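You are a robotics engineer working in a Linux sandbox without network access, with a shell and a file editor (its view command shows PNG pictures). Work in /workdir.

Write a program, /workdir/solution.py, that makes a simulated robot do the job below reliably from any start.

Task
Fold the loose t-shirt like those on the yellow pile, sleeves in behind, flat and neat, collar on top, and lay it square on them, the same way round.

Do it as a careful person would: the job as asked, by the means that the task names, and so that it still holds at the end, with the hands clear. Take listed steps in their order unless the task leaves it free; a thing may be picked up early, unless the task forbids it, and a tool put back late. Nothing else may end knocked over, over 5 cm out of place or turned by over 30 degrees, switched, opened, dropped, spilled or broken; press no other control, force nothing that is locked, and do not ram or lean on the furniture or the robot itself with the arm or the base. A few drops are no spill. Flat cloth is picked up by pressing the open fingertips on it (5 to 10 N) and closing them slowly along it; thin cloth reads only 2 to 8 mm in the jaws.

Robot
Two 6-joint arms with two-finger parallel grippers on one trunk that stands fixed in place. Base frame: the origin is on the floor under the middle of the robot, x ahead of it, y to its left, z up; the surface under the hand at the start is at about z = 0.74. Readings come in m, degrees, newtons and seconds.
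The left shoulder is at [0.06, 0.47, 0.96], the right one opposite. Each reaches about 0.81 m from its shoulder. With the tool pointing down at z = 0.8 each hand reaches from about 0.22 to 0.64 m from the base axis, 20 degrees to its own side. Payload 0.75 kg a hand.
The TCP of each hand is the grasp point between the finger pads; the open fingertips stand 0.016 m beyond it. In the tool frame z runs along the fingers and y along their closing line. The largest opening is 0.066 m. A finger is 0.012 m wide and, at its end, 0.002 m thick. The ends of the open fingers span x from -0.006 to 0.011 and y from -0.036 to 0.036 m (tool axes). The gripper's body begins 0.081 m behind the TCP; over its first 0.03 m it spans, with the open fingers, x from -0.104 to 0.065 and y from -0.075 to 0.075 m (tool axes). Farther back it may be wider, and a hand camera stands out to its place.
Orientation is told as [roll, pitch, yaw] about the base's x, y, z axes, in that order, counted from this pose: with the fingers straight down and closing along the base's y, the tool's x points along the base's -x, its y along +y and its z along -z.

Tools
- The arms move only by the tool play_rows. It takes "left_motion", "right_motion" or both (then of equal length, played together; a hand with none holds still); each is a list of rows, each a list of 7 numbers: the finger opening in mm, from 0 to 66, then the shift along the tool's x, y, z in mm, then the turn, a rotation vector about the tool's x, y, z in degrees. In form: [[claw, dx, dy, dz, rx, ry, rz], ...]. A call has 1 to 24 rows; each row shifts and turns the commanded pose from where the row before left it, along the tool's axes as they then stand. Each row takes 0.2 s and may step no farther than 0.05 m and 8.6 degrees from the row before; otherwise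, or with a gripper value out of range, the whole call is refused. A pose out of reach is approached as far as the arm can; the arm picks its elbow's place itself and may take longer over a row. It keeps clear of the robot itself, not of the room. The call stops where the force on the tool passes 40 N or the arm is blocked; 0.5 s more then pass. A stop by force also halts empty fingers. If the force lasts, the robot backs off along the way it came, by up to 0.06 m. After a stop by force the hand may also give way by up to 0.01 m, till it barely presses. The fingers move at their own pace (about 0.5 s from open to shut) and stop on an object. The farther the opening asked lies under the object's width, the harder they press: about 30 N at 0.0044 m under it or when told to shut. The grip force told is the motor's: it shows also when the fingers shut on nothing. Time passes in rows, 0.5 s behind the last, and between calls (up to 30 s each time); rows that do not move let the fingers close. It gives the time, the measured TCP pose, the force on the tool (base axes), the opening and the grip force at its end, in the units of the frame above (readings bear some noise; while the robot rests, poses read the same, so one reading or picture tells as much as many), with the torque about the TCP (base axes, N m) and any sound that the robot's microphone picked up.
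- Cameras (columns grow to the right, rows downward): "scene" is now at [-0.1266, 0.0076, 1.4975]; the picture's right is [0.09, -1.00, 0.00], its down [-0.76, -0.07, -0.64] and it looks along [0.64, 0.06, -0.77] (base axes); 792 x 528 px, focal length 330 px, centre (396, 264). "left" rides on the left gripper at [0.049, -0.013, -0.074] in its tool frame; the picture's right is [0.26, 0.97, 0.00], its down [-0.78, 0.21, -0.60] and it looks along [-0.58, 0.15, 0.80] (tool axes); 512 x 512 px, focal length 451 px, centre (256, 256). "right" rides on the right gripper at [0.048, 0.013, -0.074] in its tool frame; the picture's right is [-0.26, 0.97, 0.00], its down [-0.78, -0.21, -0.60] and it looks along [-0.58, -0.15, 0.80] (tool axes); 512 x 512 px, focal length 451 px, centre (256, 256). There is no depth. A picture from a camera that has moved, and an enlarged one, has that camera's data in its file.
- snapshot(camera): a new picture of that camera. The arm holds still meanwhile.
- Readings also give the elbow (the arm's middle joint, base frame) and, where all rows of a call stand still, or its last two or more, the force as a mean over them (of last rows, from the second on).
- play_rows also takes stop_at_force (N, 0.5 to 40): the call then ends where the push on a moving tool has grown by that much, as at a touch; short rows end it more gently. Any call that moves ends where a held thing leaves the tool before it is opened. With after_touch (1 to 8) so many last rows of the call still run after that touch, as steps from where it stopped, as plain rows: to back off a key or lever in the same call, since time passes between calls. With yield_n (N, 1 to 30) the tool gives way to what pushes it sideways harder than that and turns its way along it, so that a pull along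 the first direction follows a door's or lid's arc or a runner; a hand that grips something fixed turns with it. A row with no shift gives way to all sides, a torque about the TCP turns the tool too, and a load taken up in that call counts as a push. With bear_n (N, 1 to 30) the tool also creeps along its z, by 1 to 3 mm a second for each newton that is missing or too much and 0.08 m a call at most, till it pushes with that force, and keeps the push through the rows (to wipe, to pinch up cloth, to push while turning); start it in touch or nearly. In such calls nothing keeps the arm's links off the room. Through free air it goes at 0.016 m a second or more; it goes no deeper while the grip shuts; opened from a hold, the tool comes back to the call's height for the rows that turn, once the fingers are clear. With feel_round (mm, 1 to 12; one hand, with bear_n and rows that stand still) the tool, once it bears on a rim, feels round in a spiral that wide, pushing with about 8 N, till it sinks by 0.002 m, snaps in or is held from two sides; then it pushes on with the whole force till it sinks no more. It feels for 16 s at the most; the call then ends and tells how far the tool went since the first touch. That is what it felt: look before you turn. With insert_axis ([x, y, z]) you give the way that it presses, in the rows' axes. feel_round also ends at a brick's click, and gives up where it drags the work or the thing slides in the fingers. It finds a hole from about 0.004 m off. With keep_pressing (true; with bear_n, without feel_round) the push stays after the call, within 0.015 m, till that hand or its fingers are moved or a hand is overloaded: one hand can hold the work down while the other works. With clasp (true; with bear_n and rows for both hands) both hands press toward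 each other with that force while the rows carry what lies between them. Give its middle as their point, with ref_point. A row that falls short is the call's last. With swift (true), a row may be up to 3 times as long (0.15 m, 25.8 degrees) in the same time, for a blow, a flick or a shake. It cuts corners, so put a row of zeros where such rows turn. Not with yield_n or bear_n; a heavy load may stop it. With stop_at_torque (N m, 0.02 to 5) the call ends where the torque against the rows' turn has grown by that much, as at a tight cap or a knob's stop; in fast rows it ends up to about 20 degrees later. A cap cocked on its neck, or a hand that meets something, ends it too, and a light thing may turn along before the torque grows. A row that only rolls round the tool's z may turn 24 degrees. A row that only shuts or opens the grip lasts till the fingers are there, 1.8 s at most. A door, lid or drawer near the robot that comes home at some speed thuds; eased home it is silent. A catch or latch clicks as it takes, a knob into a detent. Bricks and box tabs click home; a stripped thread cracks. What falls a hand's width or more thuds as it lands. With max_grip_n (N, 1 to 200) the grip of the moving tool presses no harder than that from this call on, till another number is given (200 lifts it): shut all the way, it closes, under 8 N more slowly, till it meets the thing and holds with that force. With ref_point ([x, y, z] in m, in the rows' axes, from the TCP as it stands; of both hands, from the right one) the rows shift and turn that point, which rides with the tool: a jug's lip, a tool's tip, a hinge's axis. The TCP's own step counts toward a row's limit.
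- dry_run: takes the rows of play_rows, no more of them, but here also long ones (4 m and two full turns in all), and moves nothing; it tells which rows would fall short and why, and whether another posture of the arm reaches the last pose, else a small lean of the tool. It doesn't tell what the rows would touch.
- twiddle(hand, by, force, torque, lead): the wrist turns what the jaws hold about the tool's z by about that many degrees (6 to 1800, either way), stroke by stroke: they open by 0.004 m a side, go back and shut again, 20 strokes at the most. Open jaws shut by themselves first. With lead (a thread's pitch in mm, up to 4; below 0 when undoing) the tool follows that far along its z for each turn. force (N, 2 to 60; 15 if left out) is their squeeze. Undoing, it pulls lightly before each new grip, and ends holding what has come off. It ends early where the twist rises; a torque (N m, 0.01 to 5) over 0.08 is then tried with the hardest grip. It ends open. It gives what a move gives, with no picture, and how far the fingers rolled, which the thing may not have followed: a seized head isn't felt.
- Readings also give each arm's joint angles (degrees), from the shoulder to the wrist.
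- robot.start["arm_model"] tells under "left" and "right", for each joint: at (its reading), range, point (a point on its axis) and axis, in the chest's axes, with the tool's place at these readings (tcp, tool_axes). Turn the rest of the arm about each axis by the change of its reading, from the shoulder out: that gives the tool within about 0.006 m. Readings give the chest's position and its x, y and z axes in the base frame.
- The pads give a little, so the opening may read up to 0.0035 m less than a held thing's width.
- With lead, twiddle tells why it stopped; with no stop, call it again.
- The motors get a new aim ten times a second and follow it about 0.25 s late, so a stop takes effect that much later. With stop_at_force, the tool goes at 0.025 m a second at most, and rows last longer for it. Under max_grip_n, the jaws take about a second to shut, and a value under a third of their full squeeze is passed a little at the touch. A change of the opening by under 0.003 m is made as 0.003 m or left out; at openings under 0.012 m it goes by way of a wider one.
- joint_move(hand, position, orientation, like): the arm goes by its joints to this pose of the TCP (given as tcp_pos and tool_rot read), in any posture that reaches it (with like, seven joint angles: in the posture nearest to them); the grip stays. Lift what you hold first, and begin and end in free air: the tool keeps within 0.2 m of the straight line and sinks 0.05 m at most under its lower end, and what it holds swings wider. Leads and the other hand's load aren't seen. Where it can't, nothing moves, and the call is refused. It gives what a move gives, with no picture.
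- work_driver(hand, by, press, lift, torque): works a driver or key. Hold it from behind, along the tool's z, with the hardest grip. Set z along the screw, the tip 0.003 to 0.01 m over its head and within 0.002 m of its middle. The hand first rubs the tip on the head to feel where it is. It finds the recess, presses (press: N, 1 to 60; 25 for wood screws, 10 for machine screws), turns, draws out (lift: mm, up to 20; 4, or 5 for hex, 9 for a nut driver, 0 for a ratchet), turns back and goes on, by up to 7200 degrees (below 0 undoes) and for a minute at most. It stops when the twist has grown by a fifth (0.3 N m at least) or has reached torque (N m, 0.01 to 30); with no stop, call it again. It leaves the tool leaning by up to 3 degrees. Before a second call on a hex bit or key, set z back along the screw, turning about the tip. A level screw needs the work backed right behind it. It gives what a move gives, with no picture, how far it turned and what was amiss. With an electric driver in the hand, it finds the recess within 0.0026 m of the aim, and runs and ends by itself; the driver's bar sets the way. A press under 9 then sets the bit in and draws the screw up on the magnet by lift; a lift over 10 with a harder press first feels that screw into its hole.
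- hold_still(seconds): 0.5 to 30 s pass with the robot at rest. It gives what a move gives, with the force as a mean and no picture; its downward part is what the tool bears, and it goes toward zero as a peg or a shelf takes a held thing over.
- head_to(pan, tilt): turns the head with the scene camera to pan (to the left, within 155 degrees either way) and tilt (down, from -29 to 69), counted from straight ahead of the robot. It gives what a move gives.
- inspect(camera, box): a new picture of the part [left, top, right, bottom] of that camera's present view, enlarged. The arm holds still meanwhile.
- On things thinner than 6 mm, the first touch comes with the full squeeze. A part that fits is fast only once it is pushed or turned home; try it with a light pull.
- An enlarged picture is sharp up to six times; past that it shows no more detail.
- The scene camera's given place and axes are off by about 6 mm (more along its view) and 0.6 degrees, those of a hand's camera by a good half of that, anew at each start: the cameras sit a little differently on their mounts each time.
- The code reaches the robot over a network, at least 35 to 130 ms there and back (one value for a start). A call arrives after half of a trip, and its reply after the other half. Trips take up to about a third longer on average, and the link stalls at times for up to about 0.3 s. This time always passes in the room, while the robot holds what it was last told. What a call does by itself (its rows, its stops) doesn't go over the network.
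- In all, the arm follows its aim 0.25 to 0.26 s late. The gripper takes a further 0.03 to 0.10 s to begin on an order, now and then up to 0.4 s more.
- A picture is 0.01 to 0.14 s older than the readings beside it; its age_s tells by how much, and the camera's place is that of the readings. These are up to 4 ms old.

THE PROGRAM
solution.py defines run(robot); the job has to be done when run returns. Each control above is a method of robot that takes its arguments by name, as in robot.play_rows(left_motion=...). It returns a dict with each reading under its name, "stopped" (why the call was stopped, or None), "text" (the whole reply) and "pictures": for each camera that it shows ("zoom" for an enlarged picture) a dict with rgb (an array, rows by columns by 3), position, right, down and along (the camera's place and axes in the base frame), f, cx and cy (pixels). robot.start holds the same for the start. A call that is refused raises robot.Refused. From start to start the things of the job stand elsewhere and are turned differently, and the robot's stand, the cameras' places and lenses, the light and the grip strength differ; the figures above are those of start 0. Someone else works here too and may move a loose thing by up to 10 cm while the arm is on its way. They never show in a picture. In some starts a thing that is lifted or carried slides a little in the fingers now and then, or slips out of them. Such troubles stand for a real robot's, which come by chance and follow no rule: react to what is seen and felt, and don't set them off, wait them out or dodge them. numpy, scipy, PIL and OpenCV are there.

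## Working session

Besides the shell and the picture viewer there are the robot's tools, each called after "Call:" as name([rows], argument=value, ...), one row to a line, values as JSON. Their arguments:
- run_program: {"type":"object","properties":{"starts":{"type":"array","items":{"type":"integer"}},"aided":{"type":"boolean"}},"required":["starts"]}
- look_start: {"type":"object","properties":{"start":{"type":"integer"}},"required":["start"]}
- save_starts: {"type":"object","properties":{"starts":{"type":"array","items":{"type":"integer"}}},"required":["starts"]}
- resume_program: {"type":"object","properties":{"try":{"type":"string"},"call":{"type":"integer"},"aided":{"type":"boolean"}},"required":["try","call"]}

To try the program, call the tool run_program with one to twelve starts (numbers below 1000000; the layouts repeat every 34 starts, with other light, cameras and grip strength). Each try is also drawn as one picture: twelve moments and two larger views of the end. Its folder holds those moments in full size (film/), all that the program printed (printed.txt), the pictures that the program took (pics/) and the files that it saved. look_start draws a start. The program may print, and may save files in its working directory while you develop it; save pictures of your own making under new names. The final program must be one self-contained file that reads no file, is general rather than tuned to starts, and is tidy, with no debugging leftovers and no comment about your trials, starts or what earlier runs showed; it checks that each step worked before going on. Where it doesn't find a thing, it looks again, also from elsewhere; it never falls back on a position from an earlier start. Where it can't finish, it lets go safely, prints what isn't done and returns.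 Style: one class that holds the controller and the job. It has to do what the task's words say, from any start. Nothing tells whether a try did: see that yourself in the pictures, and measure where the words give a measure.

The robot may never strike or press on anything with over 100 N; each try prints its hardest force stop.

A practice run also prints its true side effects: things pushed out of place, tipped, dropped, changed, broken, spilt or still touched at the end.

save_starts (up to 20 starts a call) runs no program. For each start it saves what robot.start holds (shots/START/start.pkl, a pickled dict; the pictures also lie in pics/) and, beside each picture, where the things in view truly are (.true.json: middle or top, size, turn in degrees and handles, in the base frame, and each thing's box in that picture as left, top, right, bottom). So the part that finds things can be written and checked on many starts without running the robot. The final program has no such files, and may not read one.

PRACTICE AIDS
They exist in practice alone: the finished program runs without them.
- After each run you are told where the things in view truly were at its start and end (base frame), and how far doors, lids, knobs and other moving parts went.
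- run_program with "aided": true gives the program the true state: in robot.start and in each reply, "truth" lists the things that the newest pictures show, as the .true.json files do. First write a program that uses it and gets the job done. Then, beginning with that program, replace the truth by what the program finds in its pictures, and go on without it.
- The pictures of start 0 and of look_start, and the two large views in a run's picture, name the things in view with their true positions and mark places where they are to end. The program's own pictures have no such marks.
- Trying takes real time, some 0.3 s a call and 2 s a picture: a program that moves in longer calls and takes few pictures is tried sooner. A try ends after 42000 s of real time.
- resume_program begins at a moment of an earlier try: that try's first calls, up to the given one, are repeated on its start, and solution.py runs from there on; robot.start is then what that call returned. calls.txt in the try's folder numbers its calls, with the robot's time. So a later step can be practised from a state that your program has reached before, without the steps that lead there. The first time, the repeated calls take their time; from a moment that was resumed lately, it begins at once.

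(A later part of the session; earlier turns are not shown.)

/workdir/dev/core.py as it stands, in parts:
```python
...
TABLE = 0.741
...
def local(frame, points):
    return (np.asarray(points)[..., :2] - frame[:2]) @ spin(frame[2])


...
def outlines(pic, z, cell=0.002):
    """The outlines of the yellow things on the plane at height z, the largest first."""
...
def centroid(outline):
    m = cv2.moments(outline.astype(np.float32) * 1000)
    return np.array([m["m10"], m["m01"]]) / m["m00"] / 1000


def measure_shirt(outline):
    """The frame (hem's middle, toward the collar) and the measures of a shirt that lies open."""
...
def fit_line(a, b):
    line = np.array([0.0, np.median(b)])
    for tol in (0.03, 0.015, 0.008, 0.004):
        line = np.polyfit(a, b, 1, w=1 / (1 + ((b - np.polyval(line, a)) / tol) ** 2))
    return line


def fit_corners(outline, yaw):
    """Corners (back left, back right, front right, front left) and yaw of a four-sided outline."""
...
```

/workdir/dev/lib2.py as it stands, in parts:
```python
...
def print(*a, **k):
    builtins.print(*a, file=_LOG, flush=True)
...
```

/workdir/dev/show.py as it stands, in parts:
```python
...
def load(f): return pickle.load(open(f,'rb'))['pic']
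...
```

View /workdir/view/a.png

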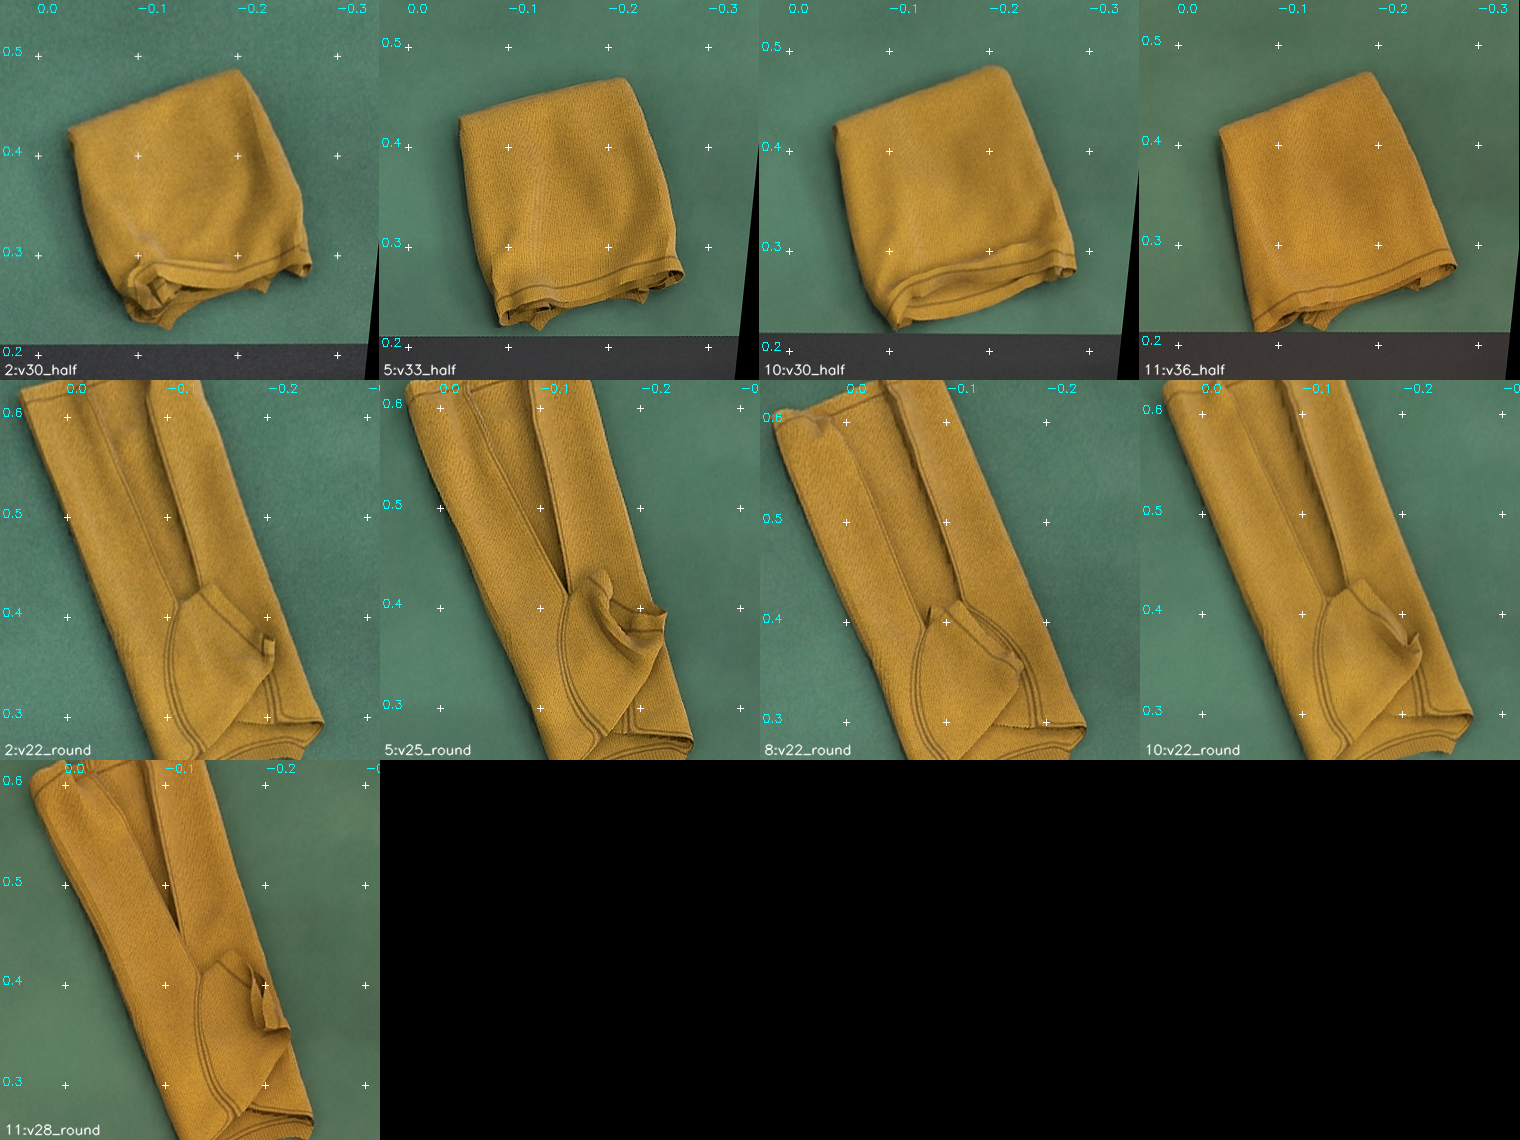

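View /workdir/view/b.png

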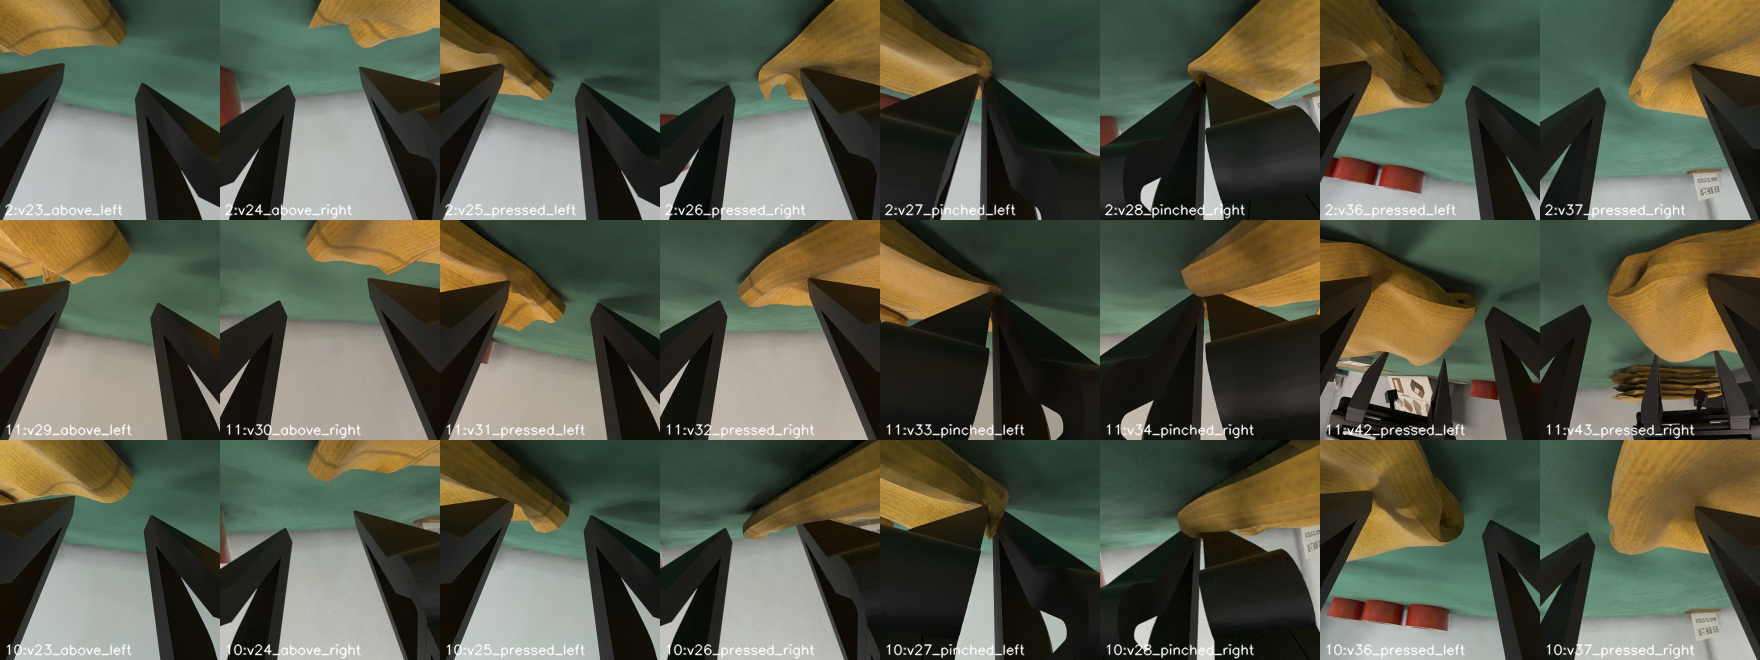

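```bash
cd /workdir/dev; grep -H "^strip\|^packet" ../runs/007_start*/log.txt | sed 's/..\/runs\/007_//; s/\/log.txt//'; cat > t6.py <<'E'
import glob,pickle,sys
from core import *
np.set_printoptions(precision=0,suppress=True,linewidth=200)
run=sys.argv[1]
for s in map(int,sys.argv[2:]):
    fs=sorted(glob.glob(f'/workdir/runs/{run}_start{s}/v*.pkl'))
    L=lambda n,i=0:pickle.load(open([f for f in fs if f.endswith(n+'.pkl')][i],'rb'))
    F0,sh=measure_shirt(outlines(L('start')['pic'],TABLE+.003)[0]); k=0.166/sh['half']
    o=outlines(L('side')['pic'],TABLE+.003)[0]
    t=[t for t in L('side')['truth'] if 'loose' in t['name']][0]
    # far edge line from the outline
    far=o[(o[:,0]>0.62)&(o[:,1]>-0.15)&(o[:,1]<0.03)]; ln=fit_line(far[:,1],far[:,0]); yaw=90-np.degrees(np.arctan(ln[0]))
    F=np.r_[np.polyval(ln,-0.19)-sh['half'],-0.19,yaw]; uv=local(F,o); hem=np.median(uv[(uv[:,0]<0.03)&(abs(uv[:,1])<0.05),0]); uv[:,0]-=hem
    line=[uv[abs(uv[:,0]-u)<0.01,1].max()*k*1000 for u in (0.02,0.1,0.2,0.3,0.39)]
    out=f"{s} half={sh['half']*1000:.0f} len={sh['length']*1000:.0f} first {np.array(line)} top={t['top_z']}"
    try:
        d=L('side',1); o=outlines(d['pic'],TABLE+.005); o=min(o,key=lambda c:abs(centroid(c)[1])); K,yaw=fit_corners(o,90); F=np.r_[K[:2].mean(0),yaw]; uv=local(F,o)
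        w=[np.ptp(uv[abs(uv[:,0]-u)<0.01,1])*k*1000 for u in (0.02,0.1,0.2,0.3,0.39)]
        t=[t for t in d['truth'] if 'loose' in t['name']][0]; C=np.array(t['corners'])[:,:2]; K2=np.array(t['own_corners'])[:,:2]
        out+=f" width {np.array(w)} neck v={1000*(local(F,t['neck'])[1]-local(F,t['centre'])[1]):.0f} top={t['top_z']} own={1000*(local(F,K2)[:,1]-local(F,t['centre'])[1])}"
    except IndexError: pass
    print(out)
E
python3 t6.py 007 1 2 5 7 8 10 11; python3 show.py a.png 4 330 raw '007_start[2]/v4[01]*' '007_start11/v4[67]*' '007_start2/v3[12]*' '007_start11/v3[78]*'
```

```text
start10:strip [ 0.363 -0.185 88.517] [  0.5  88.4  -0.5 -88.4 431.7 -85.4 425.7  85.4]
start10:strip [  0.666  -0.041 201.556] [ -1.3  87.5   1.3 -87.5 433.5 -83.5 438.3  83.4]
start10:packet [ 0.46  -0.129 16.58 ] [-226.   109.1 -217.2 -109.2    5.2  -92.9   -5.2   92.9]
start11:strip [ 0.357 -0.19  87.022] [ -3.9  90.2   3.9 -90.2 430.7 -69.4 424.   69.3]
start11:strip [  0.652  -0.044 200.205] [ -6.5  87.9   6.5 -87.9 438.5 -65.4 432.6  65. ]
start11:packet [ 0.449 -0.12  16.14 ] [-219.5  107.7 -208.1 -108.2    7.7  -84.8   -7.7   84.8]
start2:strip [ 0.355 -0.192 88.106] [  1.4  93.   -1.4 -93.  432.2 -85.1 433.2  85.1]
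start2:strip [  0.666  -0.034 200.347] [ -1.   86.6   1.  -86.6 438.5 -83.  435.8  83. ]
start2:packet [ 0.461 -0.117 18.925] [-216.8  103.7 -204.7 -103.5    2.1  -98.9   -2.1   98.9]
start5:strip [ 0.349 -0.183 85.576] [  0.6  92.7  -0.6 -92.7 436.1 -74.4 434.1  74.5]
start5:strip [  0.657  -0.047 199.492] [  1.9  94.3  -1.9 -94.3 436.2 -68.7 441.6  68.5]
start5:packet [ 0.454 -0.135 13.055] [-218.2  100.3 -212.2 -100.2    1.5  -91.8   -1.5   91.8]
start8:strip [ 0.374 -0.186 90.846] [ -3.9  90.6   3.9 -90.6 427.3 -90.2 423.9  90.2]
start8:strip [  0.646  -0.004 202.819] [ -3.2  90.3   3.2 -90.3 426.  -87.4 424.2  87.3]
1 half=163 len=446 first [90. 81. 78. 73. 66.] top=0.768
2 half=166 len=449 first [91. 87. 83. 80. 77.] top=0.769 width [189. 183. 178. 175. 177.] neck v=-3 top=0.768 own=[-26.  36. -59.  55.]
5 half=166 len=450 first [84. 81. 74. 69. 64.] top=0.76 width [188. 179. 171. 161. 153.] neck v=2 top=0.771 own=[-33.  32. -57.  65.]
7 half=167 len=457 first [78. 73. 71. 65. 58.] top=0.786
8 half=163 len=436 first [86. 82. 77. 74. 71.] top=0.761 width [188. 186. 182. 184. 186.] neck v=11 top=0.77 own=[-46.  31. -43.  40.]
10 half=165 len=447 first [87. 85. 82. 81. 80.] top=0.763 width [184. 182. 172. 174. 178.] neck v=1 top=0.765 own=[-32.  32. -40.  54.]
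11 half=164 len=446 first [95. 86. 81. 71. 63.] top=0.783 width [182. 173. 164. 153. 146.] neck v=2 top=0.77 own=[-35.  36. -15.  50.]
```

View /workdir/view/a.png

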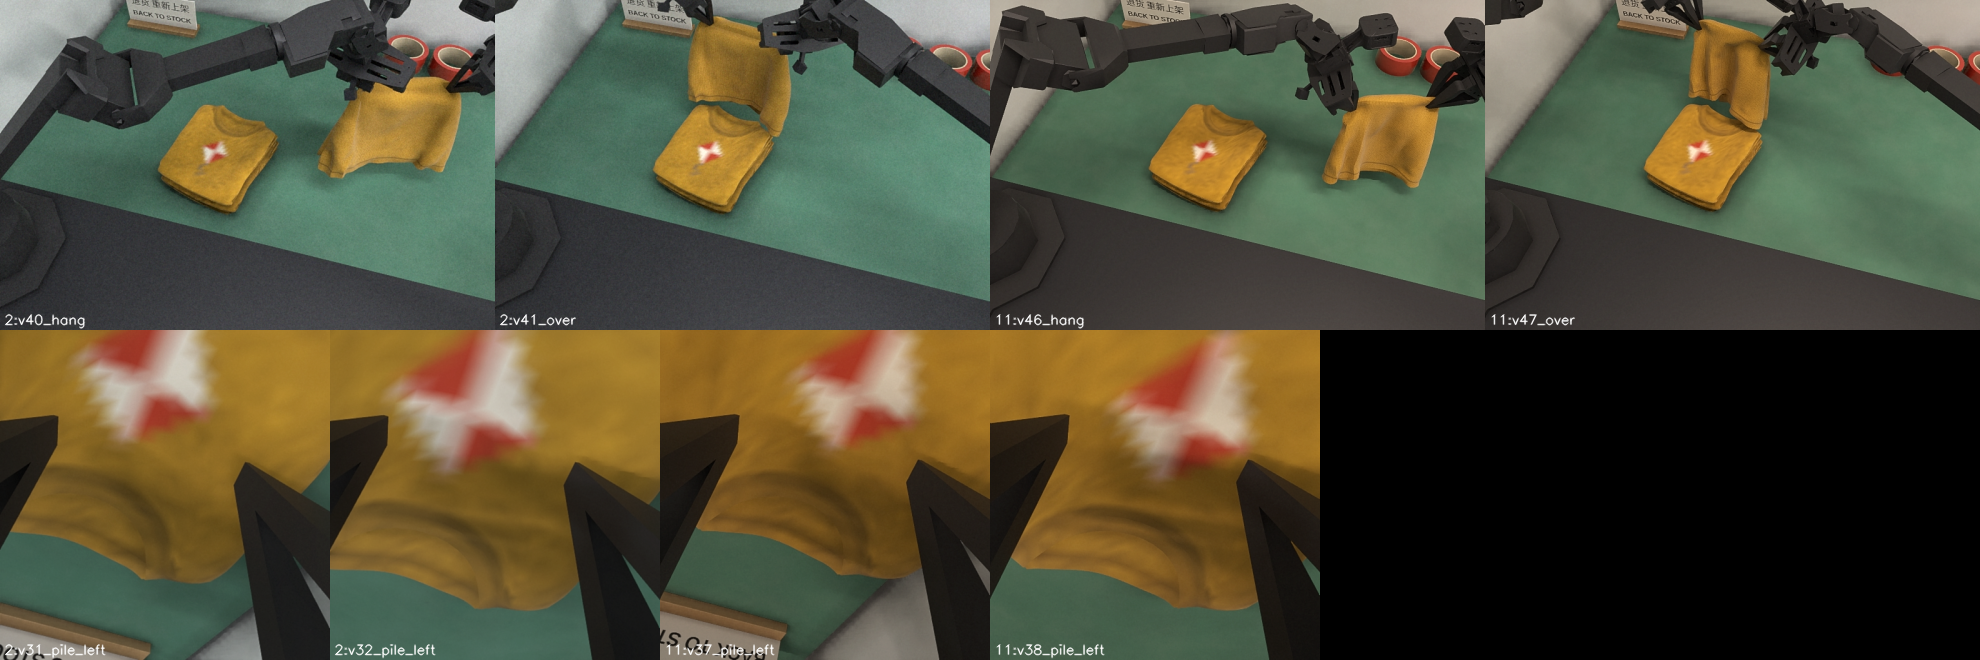

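```bash
cd /workdir; ls; ls dev; wc -l dev/*.py; cat dev/core.py
```

```text
dev
pics
runs
shots
solution.py
start0
view
core.py
crop.py
devlog.py
e1.py
e2.py
e3.py
e4.py
e5.py
e6.py
fake.py
fake2.py
geo.py
ids.py
job.py
lib.py
lib2.py
mont.py
show.py
t1.py
t2.py
t3.py
t4.py
t5.py
t6.py
vis.py
  262 dev/core.py
   11 dev/crop.py
   34 dev/devlog.py
   21 dev/e1.py
   31 dev/e2.py
   44 dev/e3.py
  101 dev/e4.py
   82 dev/e5.py
   11 dev/e6.py
   43 dev/fake.py
   41 dev/fake2.py
   33 dev/geo.py
    4 dev/ids.py
  397 dev/job.py
  101 dev/lib.py
  136 dev/lib2.py
   16 dev/mont.py
   32 dev/show.py
   28 dev/t1.py
    7 dev/t2.py
    8 dev/t3.py
   35 dev/t4.py
   18 dev/t5.py
   22 dev/t6.py
  105 dev/vis.py
 1623 total
"""Fold the loose t-shirt and lay it on the pile of folded ones."""
from dataclasses import dataclass

import cv2
import numpy as np
from scipy.optimize import least_squares
from scipy.spatial import cKDTree
from scipy.spatial.transform import Rotation

HANDS = ("left", "right")
SIDE = {"left": 1, "right": -1}
SHOULDER = {"left": np.array([0.06, 0.47, 0.96]), "right": np.array([0.06, -0.47, 0.96])}
UP = np.array([0.0, 0.0, 1.0])
DOWNWARD = np.diag([-1.0, 1.0, -1.0])   # tool axes with the fingers straight down
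TIP = np.array([0.004, 0.0, 0.016])     # the fingertips' middle, in tool axes
TABLE = 0.741


# Geometry. A frame is (x, y, yaw) on the table; in it, u runs along the yaw and v to its left.

def heading(deg):
    return np.array([np.cos(np.radians(deg)), np.sin(np.radians(deg)), 0.0])


def spin(deg):
    c, s, _ = heading(deg)
    return np.array([[c, -s], [s, c]])


def unit(v):
    return v / np.linalg.norm(v)


def wrap(deg):
    return (deg + 180) % 360 - 180


def flat(p, height=0.0):
    return np.array([p[0], p[1], TABLE + height])


def place(frame, u, v, height=0.0):
    return flat(np.asarray(frame[:2]) + spin(frame[2]) @ [u, v], height)


def local(frame, points):
    return (np.asarray(points)[..., :2] - frame[:2]) @ spin(frame[2])


def turn(axis, deg):
    return Rotation.from_rotvec(unit(np.asarray(axis, float)) * np.radians(deg)).as_matrix()


def twist(a, b):
    """The rotation vector, in a's axes, that takes orientation a to b."""
    return Rotation.from_matrix(a.T @ b).as_rotvec()


def blend(a, b, share):
    return a @ Rotation.from_rotvec(twist(a, b) * share).as_matrix()


def tool(yaw, lean=0.0):
    """Fingers down, closing across the yaw and leaning so that they point along it."""
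    return turn(UP, yaw) @ turn([0, 1, 0], -lean) @ DOWNWARD


def reaches(hand, tip, axes):
    wrist = tip - axes @ TIP - 0.2 * axes[:, 2] - SHOULDER[hand]
    out, up = np.hypot(*wrist[:2]), wrist[2]
    if up > 0.156 * out:
        return np.hypot(out, up) < 0.595
    return out < 0.3 or np.hypot(out - 0.302, up - 0.047) < 0.293


def leaned(hand, tip, axes):
    """The orientation, leaned away from the shoulder as far as it takes to reach the place."""
    hinge = np.cross(tip - SHOULDER[hand], UP)
    tries = (turn(hinge, deg) @ axes for deg in range(56))
    return next((t for t in tries if reaches(hand, tip, t)), turn(hinge, 40) @ axes)


def level(hand, tip, yaw, least=0):
    """Like leaned, but with both fingertips kept at one height."""
    way = np.sign((tip - SHOULDER[hand]) @ heading(yaw))
    tries = [tool(yaw, way * deg) for deg in range(least, 48)]
    return next((t for t in tries if reaches(hand, tip + 0.005 * UP, t)), tries[-1])


# Pictures

def project(pic, points):
    d = np.asarray(points, float) - pic["position"]
    uv = np.stack([d @ pic["right"], d @ pic["down"]], -1) / (d @ pic["along"])[..., None]
    return pic["f"] * uv + [pic["cx"], pic["cy"]]


def ground(pic, uv, z):
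    uv = (np.asarray(uv, float) - [pic["cx"], pic["cy"]]) / pic["f"]
    ray = pic["along"] + uv[..., :1] * pic["right"] + uv[..., 1:] * pic["down"]
    return pic["position"] + ray * (z - pic["position"][2]) / np.minimum(ray[..., 2:], -1e-3)


def colours(rgb):
    """Masks of yellow cloth and of the green table."""
    r, g, b = cv2.split(cv2.GaussianBlur(rgb.astype(np.float32), (0, 0), 1.0) + 1)
    yellow = (b < 0.52 * r) & (b < 0.68 * g) & (g > 0.55 * r) & (g < 0.97 * r)
    green = (g > 1.12 * r) & (g > 0.95 * b)
    lit = np.maximum(r, g)
    bright = np.percentile(lit[yellow | green], 70) if (yellow | green).any() else 255
    return yellow & (lit > 0.4 * bright), green & (lit > 0.25 * bright)


def border(pic, z):
    """Points where cloth meets bare table, on the plane at height z."""
    k = np.ones((3, 3), np.uint8)
    yellow, green = (cv2.morphologyEx(m.astype(np.uint8), cv2.MORPH_OPEN, k, iterations=2)
                     for m in colours(pic["rgb"]))
    v, u = np.nonzero((yellow - cv2.erode(yellow, k)) & cv2.dilate(green, k, iterations=6))
    points = ground(pic, np.stack([u, v], -1), z)[:, :2]
    return points[np.unique(np.round(points / 0.002), axis=0, return_index=True)[1]]


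def outlines(pic, z, cell=0.002):
    """The outlines of the yellow things on the plane at height z, the largest first."""
    xs, ys = np.arange(0.14, 0.9, cell), np.arange(-0.5, 0.8, cell)
    x, y = np.meshgrid(xs, ys)
    uv = project(pic, np.stack([x, y, np.full_like(x, z)], -1)).astype(np.float32)
    mask = cv2.remap(colours(pic["rgb"])[0].astype(np.float32), uv[..., 0], uv[..., 1], cv2.INTER_LINEAR)
    mask = cv2.morphologyEx((mask > 0.5).astype(np.uint8), cv2.MORPH_CLOSE, np.ones((3, 3), np.uint8))
    found = cv2.findContours(mask, cv2.RETR_EXTERNAL, cv2.CHAIN_APPROX_NONE)[0]
    found = [c[:, 0] * cell + [xs[0], ys[0]] for c in found]
    return sorted((c for c in found if area(c) > 0.015), key=area, reverse=True)


def area(outline):
    return cv2.contourArea(outline.astype(np.float32))


def centroid(outline):
    m = cv2.moments(outline.astype(np.float32) * 1000)
    return np.array([m["m10"], m["m01"]]) / m["m00"] / 1000


def measure_shirt(outline):
    """The frame (hem's middle, toward the collar) and the measures of a shirt that lies open."""
    middle = centroid(outline)
    tree = cKDTree(outline - middle)

    def lopsided(yaw):
        mirrored = ((outline[::3] - middle) @ spin(yaw) * [1, -1]) @ spin(yaw).T
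        return np.minimum(tree.query(mirrored)[0], 0.03).mean()

    yaw = min(np.arange(0, 180, 2.0), key=lopsided)
    yaw = min(np.arange(yaw - 2, yaw + 2, 0.25), key=lopsided)
    uv = (outline - middle) @ spin(yaw)
    if uv[np.argmax(np.abs(uv[:, 1])), 0] < 0:
        yaw, uv = yaw - 180, -uv
    hem = np.median(uv[(uv[:, 0] < 0) & (np.abs(uv[:, 1]) < 0.1), 0])
    uv = uv - [hem, 0]
    length = uv[:, 0].max()
    half = np.median(np.abs(uv[np.abs(uv[:, 0] / length - 0.28) < 0.18, 1]))
    cuff = np.mean([uv[np.argmax(s * uv[:, 1] + 0.25 * uv[:, 0])] * [1, s] for s in (1, -1)], 0)
    frame = np.r_[middle + spin(yaw) @ [hem, 0], yaw]
    return frame, dict(outline=uv, length=length, half=half, cuff=cuff, lopsided=lopsided(yaw))


def register(model, points, about, span, swing=6.0, tol=0.004):
    """The shift and the turn about a point that lay the model on the points, and the share that fits."""
    tree, seen = cKDTree(model - about), points - about

    def gaps(x):
        return tree.query((seen - x[:2]) @ spin(x[2]))[0]

    def cost(x):
        return np.minimum(gaps(x), 2 * tol).mean()

    grid = np.arange(-span, span + 1e-6, 0.004)
    starts = (np.array([x, y, a]) for x in grid for y in grid for a in np.arange(-swing, swing + 0.1, 6.0))
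    best = min(starts, key=lambda x: cost(x) + 0.01 * np.hypot(*x[:2]))
    steps = np.array([[3, 0, 0], [0, 3, 0], [0, 0, 3000], [2, 2, 0], [2, -2, 0]]) / 1000
    for scale in (1, 0.5, 0.25, 0.12):
        for _ in range(10):
            better = min([best, *(best + scale * steps), *(best - scale * steps)], key=cost)
            if better is best:
                break
            best = better
    return best[:2], best[2], (gaps(best) < tol).mean()


def fit_line(a, b):
    line = np.array([0.0, np.median(b)])
    for tol in (0.03, 0.015, 0.008, 0.004):
        line = np.polyfit(a, b, 1, w=1 / (1 + ((b - np.polyval(line, a)) / tol) ** 2))
    return line


def fit_corners(outline, yaw):
    """Corners (back left, back right, front right, front left) and yaw of a four-sided outline."""
    middle = centroid(outline)
    for _ in range(2):
        uv = (outline - middle) @ spin(yaw)
        low, high = np.percentile(uv, [4, 96], axis=0)
        n = (2 * uv - low - high) / (high - low)
        sides = [fit_line(*uv[(s * n[:, 1] > 0.3) & (np.abs(n[:, 0]) < 0.78)].T) for s in (1, -1)]
        ends = [fit_line(*uv[(s * n[:, 0] > 0.3) & (np.abs(n[:, 1]) < 0.7)].T[::-1]) for s in (-1, 1)]
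        corners = []
        for side, end in ((sides[0], ends[0]), (sides[1], ends[0]), (sides[1], ends[1]), (sides[0], ends[1])):
            u = (end[0] * side[1] + end[1]) / (1 - end[0] * side[0])
            corners.append(middle + spin(yaw) @ [u, np.polyval(side, u)])
        yaw += np.degrees(np.arctan((sides[0][0] + sides[1][0]) / 2))
    return np.array(corners), yaw


def box_gaps(eye, outline, frame, size):
    """How far the outline's points lie outside the silhouette of a box on the table."""
    length, width, height = size
    foot = np.array([place(frame, u * length, v * width)[:2] for u in (-0.5, 0.5) for v in (-0.5, 0.5)])
    top = eye[:2] + (foot - eye[:2]) * (eye[2] - TABLE) / (eye[2] - TABLE - height)
    points = np.vstack([foot, top])
    hull = points[cv2.convexHull(points.astype(np.float32), returnPoints=False)[:, 0]]
    edges = np.roll(hull, -1, 0) - hull
    normals = edges[:, ::-1] * [1, -1] / np.linalg.norm(edges, axis=1)[:, None]
    return (outline @ normals.T - (hull * normals).sum(1)).max(1)


def fit_box(eye, outline, size=None):
    """The frame and size of the box whose silhouette on the table is this outline, and the misfit."""
    middle = centroid(outline)
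    guess = np.array([0.2, 0.17, 0.063] if size is None else size)
    trust = 1.0 if size is None else 30.0

    def misfit(x):
        return np.r_[box_gaps(eye, outline[::2], x[:3] * [1, 1, 300], x[3:]), (x[3:] - guess) * trust]

    fits = [least_squares(misfit, np.r_[middle, yaw / 300, guess], loss="soft_l1", f_scale=0.003)
            for yaw in (-60, -20, 20, 60)]
    best = min(fits, key=lambda fit: fit.cost)
    (x, y, yaw), size = best.x[:3] * [1, 1, 300], best.x[3:]
    if size[0] < size[1]:
        yaw, size = yaw + 90, size[[1, 0, 2]]
    return np.array([x, y, (yaw + 90) % 180 - 90]), size, np.abs(best.fun).mean()


def mount_error(pic, tip, axes, gap):
    """How far right and down a hand camera sits off its stated place, by where the fingertips show."""
    r, g, b = cv2.split(cv2.GaussianBlur(pic["rgb"].astype(np.float32), (0, 0), 1.2))
    tint = np.maximum(r, g) - np.minimum(r, b)
    corners = np.array([tip + axes @ [0.007, s * gap / 2, 0.0] for s in (-1, 1)])
    offsets = []
    for uv, way in zip(project(pic, corners), ([0.6, -0.8], [-0.6, -0.8])):
        left, top = np.maximum(uv.astype(int) - 45, 0)
        patch = tint[top:top + 90, left:left + 90]
        low, middle, high = np.percentile(patch, [2, 45, 80])
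        finger = (patch < low + 0.4 * (high - low)).astype(np.uint8)
        finger = np.argwhere(cv2.morphologyEx(finger, cv2.MORPH_OPEN, np.ones((3, 3), np.uint8)))[:, ::-1]
        if len(finger) < 50 or middle < low + 0.6 * (high - low):
            return None
        offsets.append(finger[np.argmax(finger @ way)] + [left, top] - uv)
    if np.linalg.norm(offsets[0] - offsets[1]) > 20 or np.abs(offsets).max() > 43:
        return None
    return -np.mean(offsets, 0) * ((tip - pic["position"]) @ pic["along"]) / pic["f"]
```

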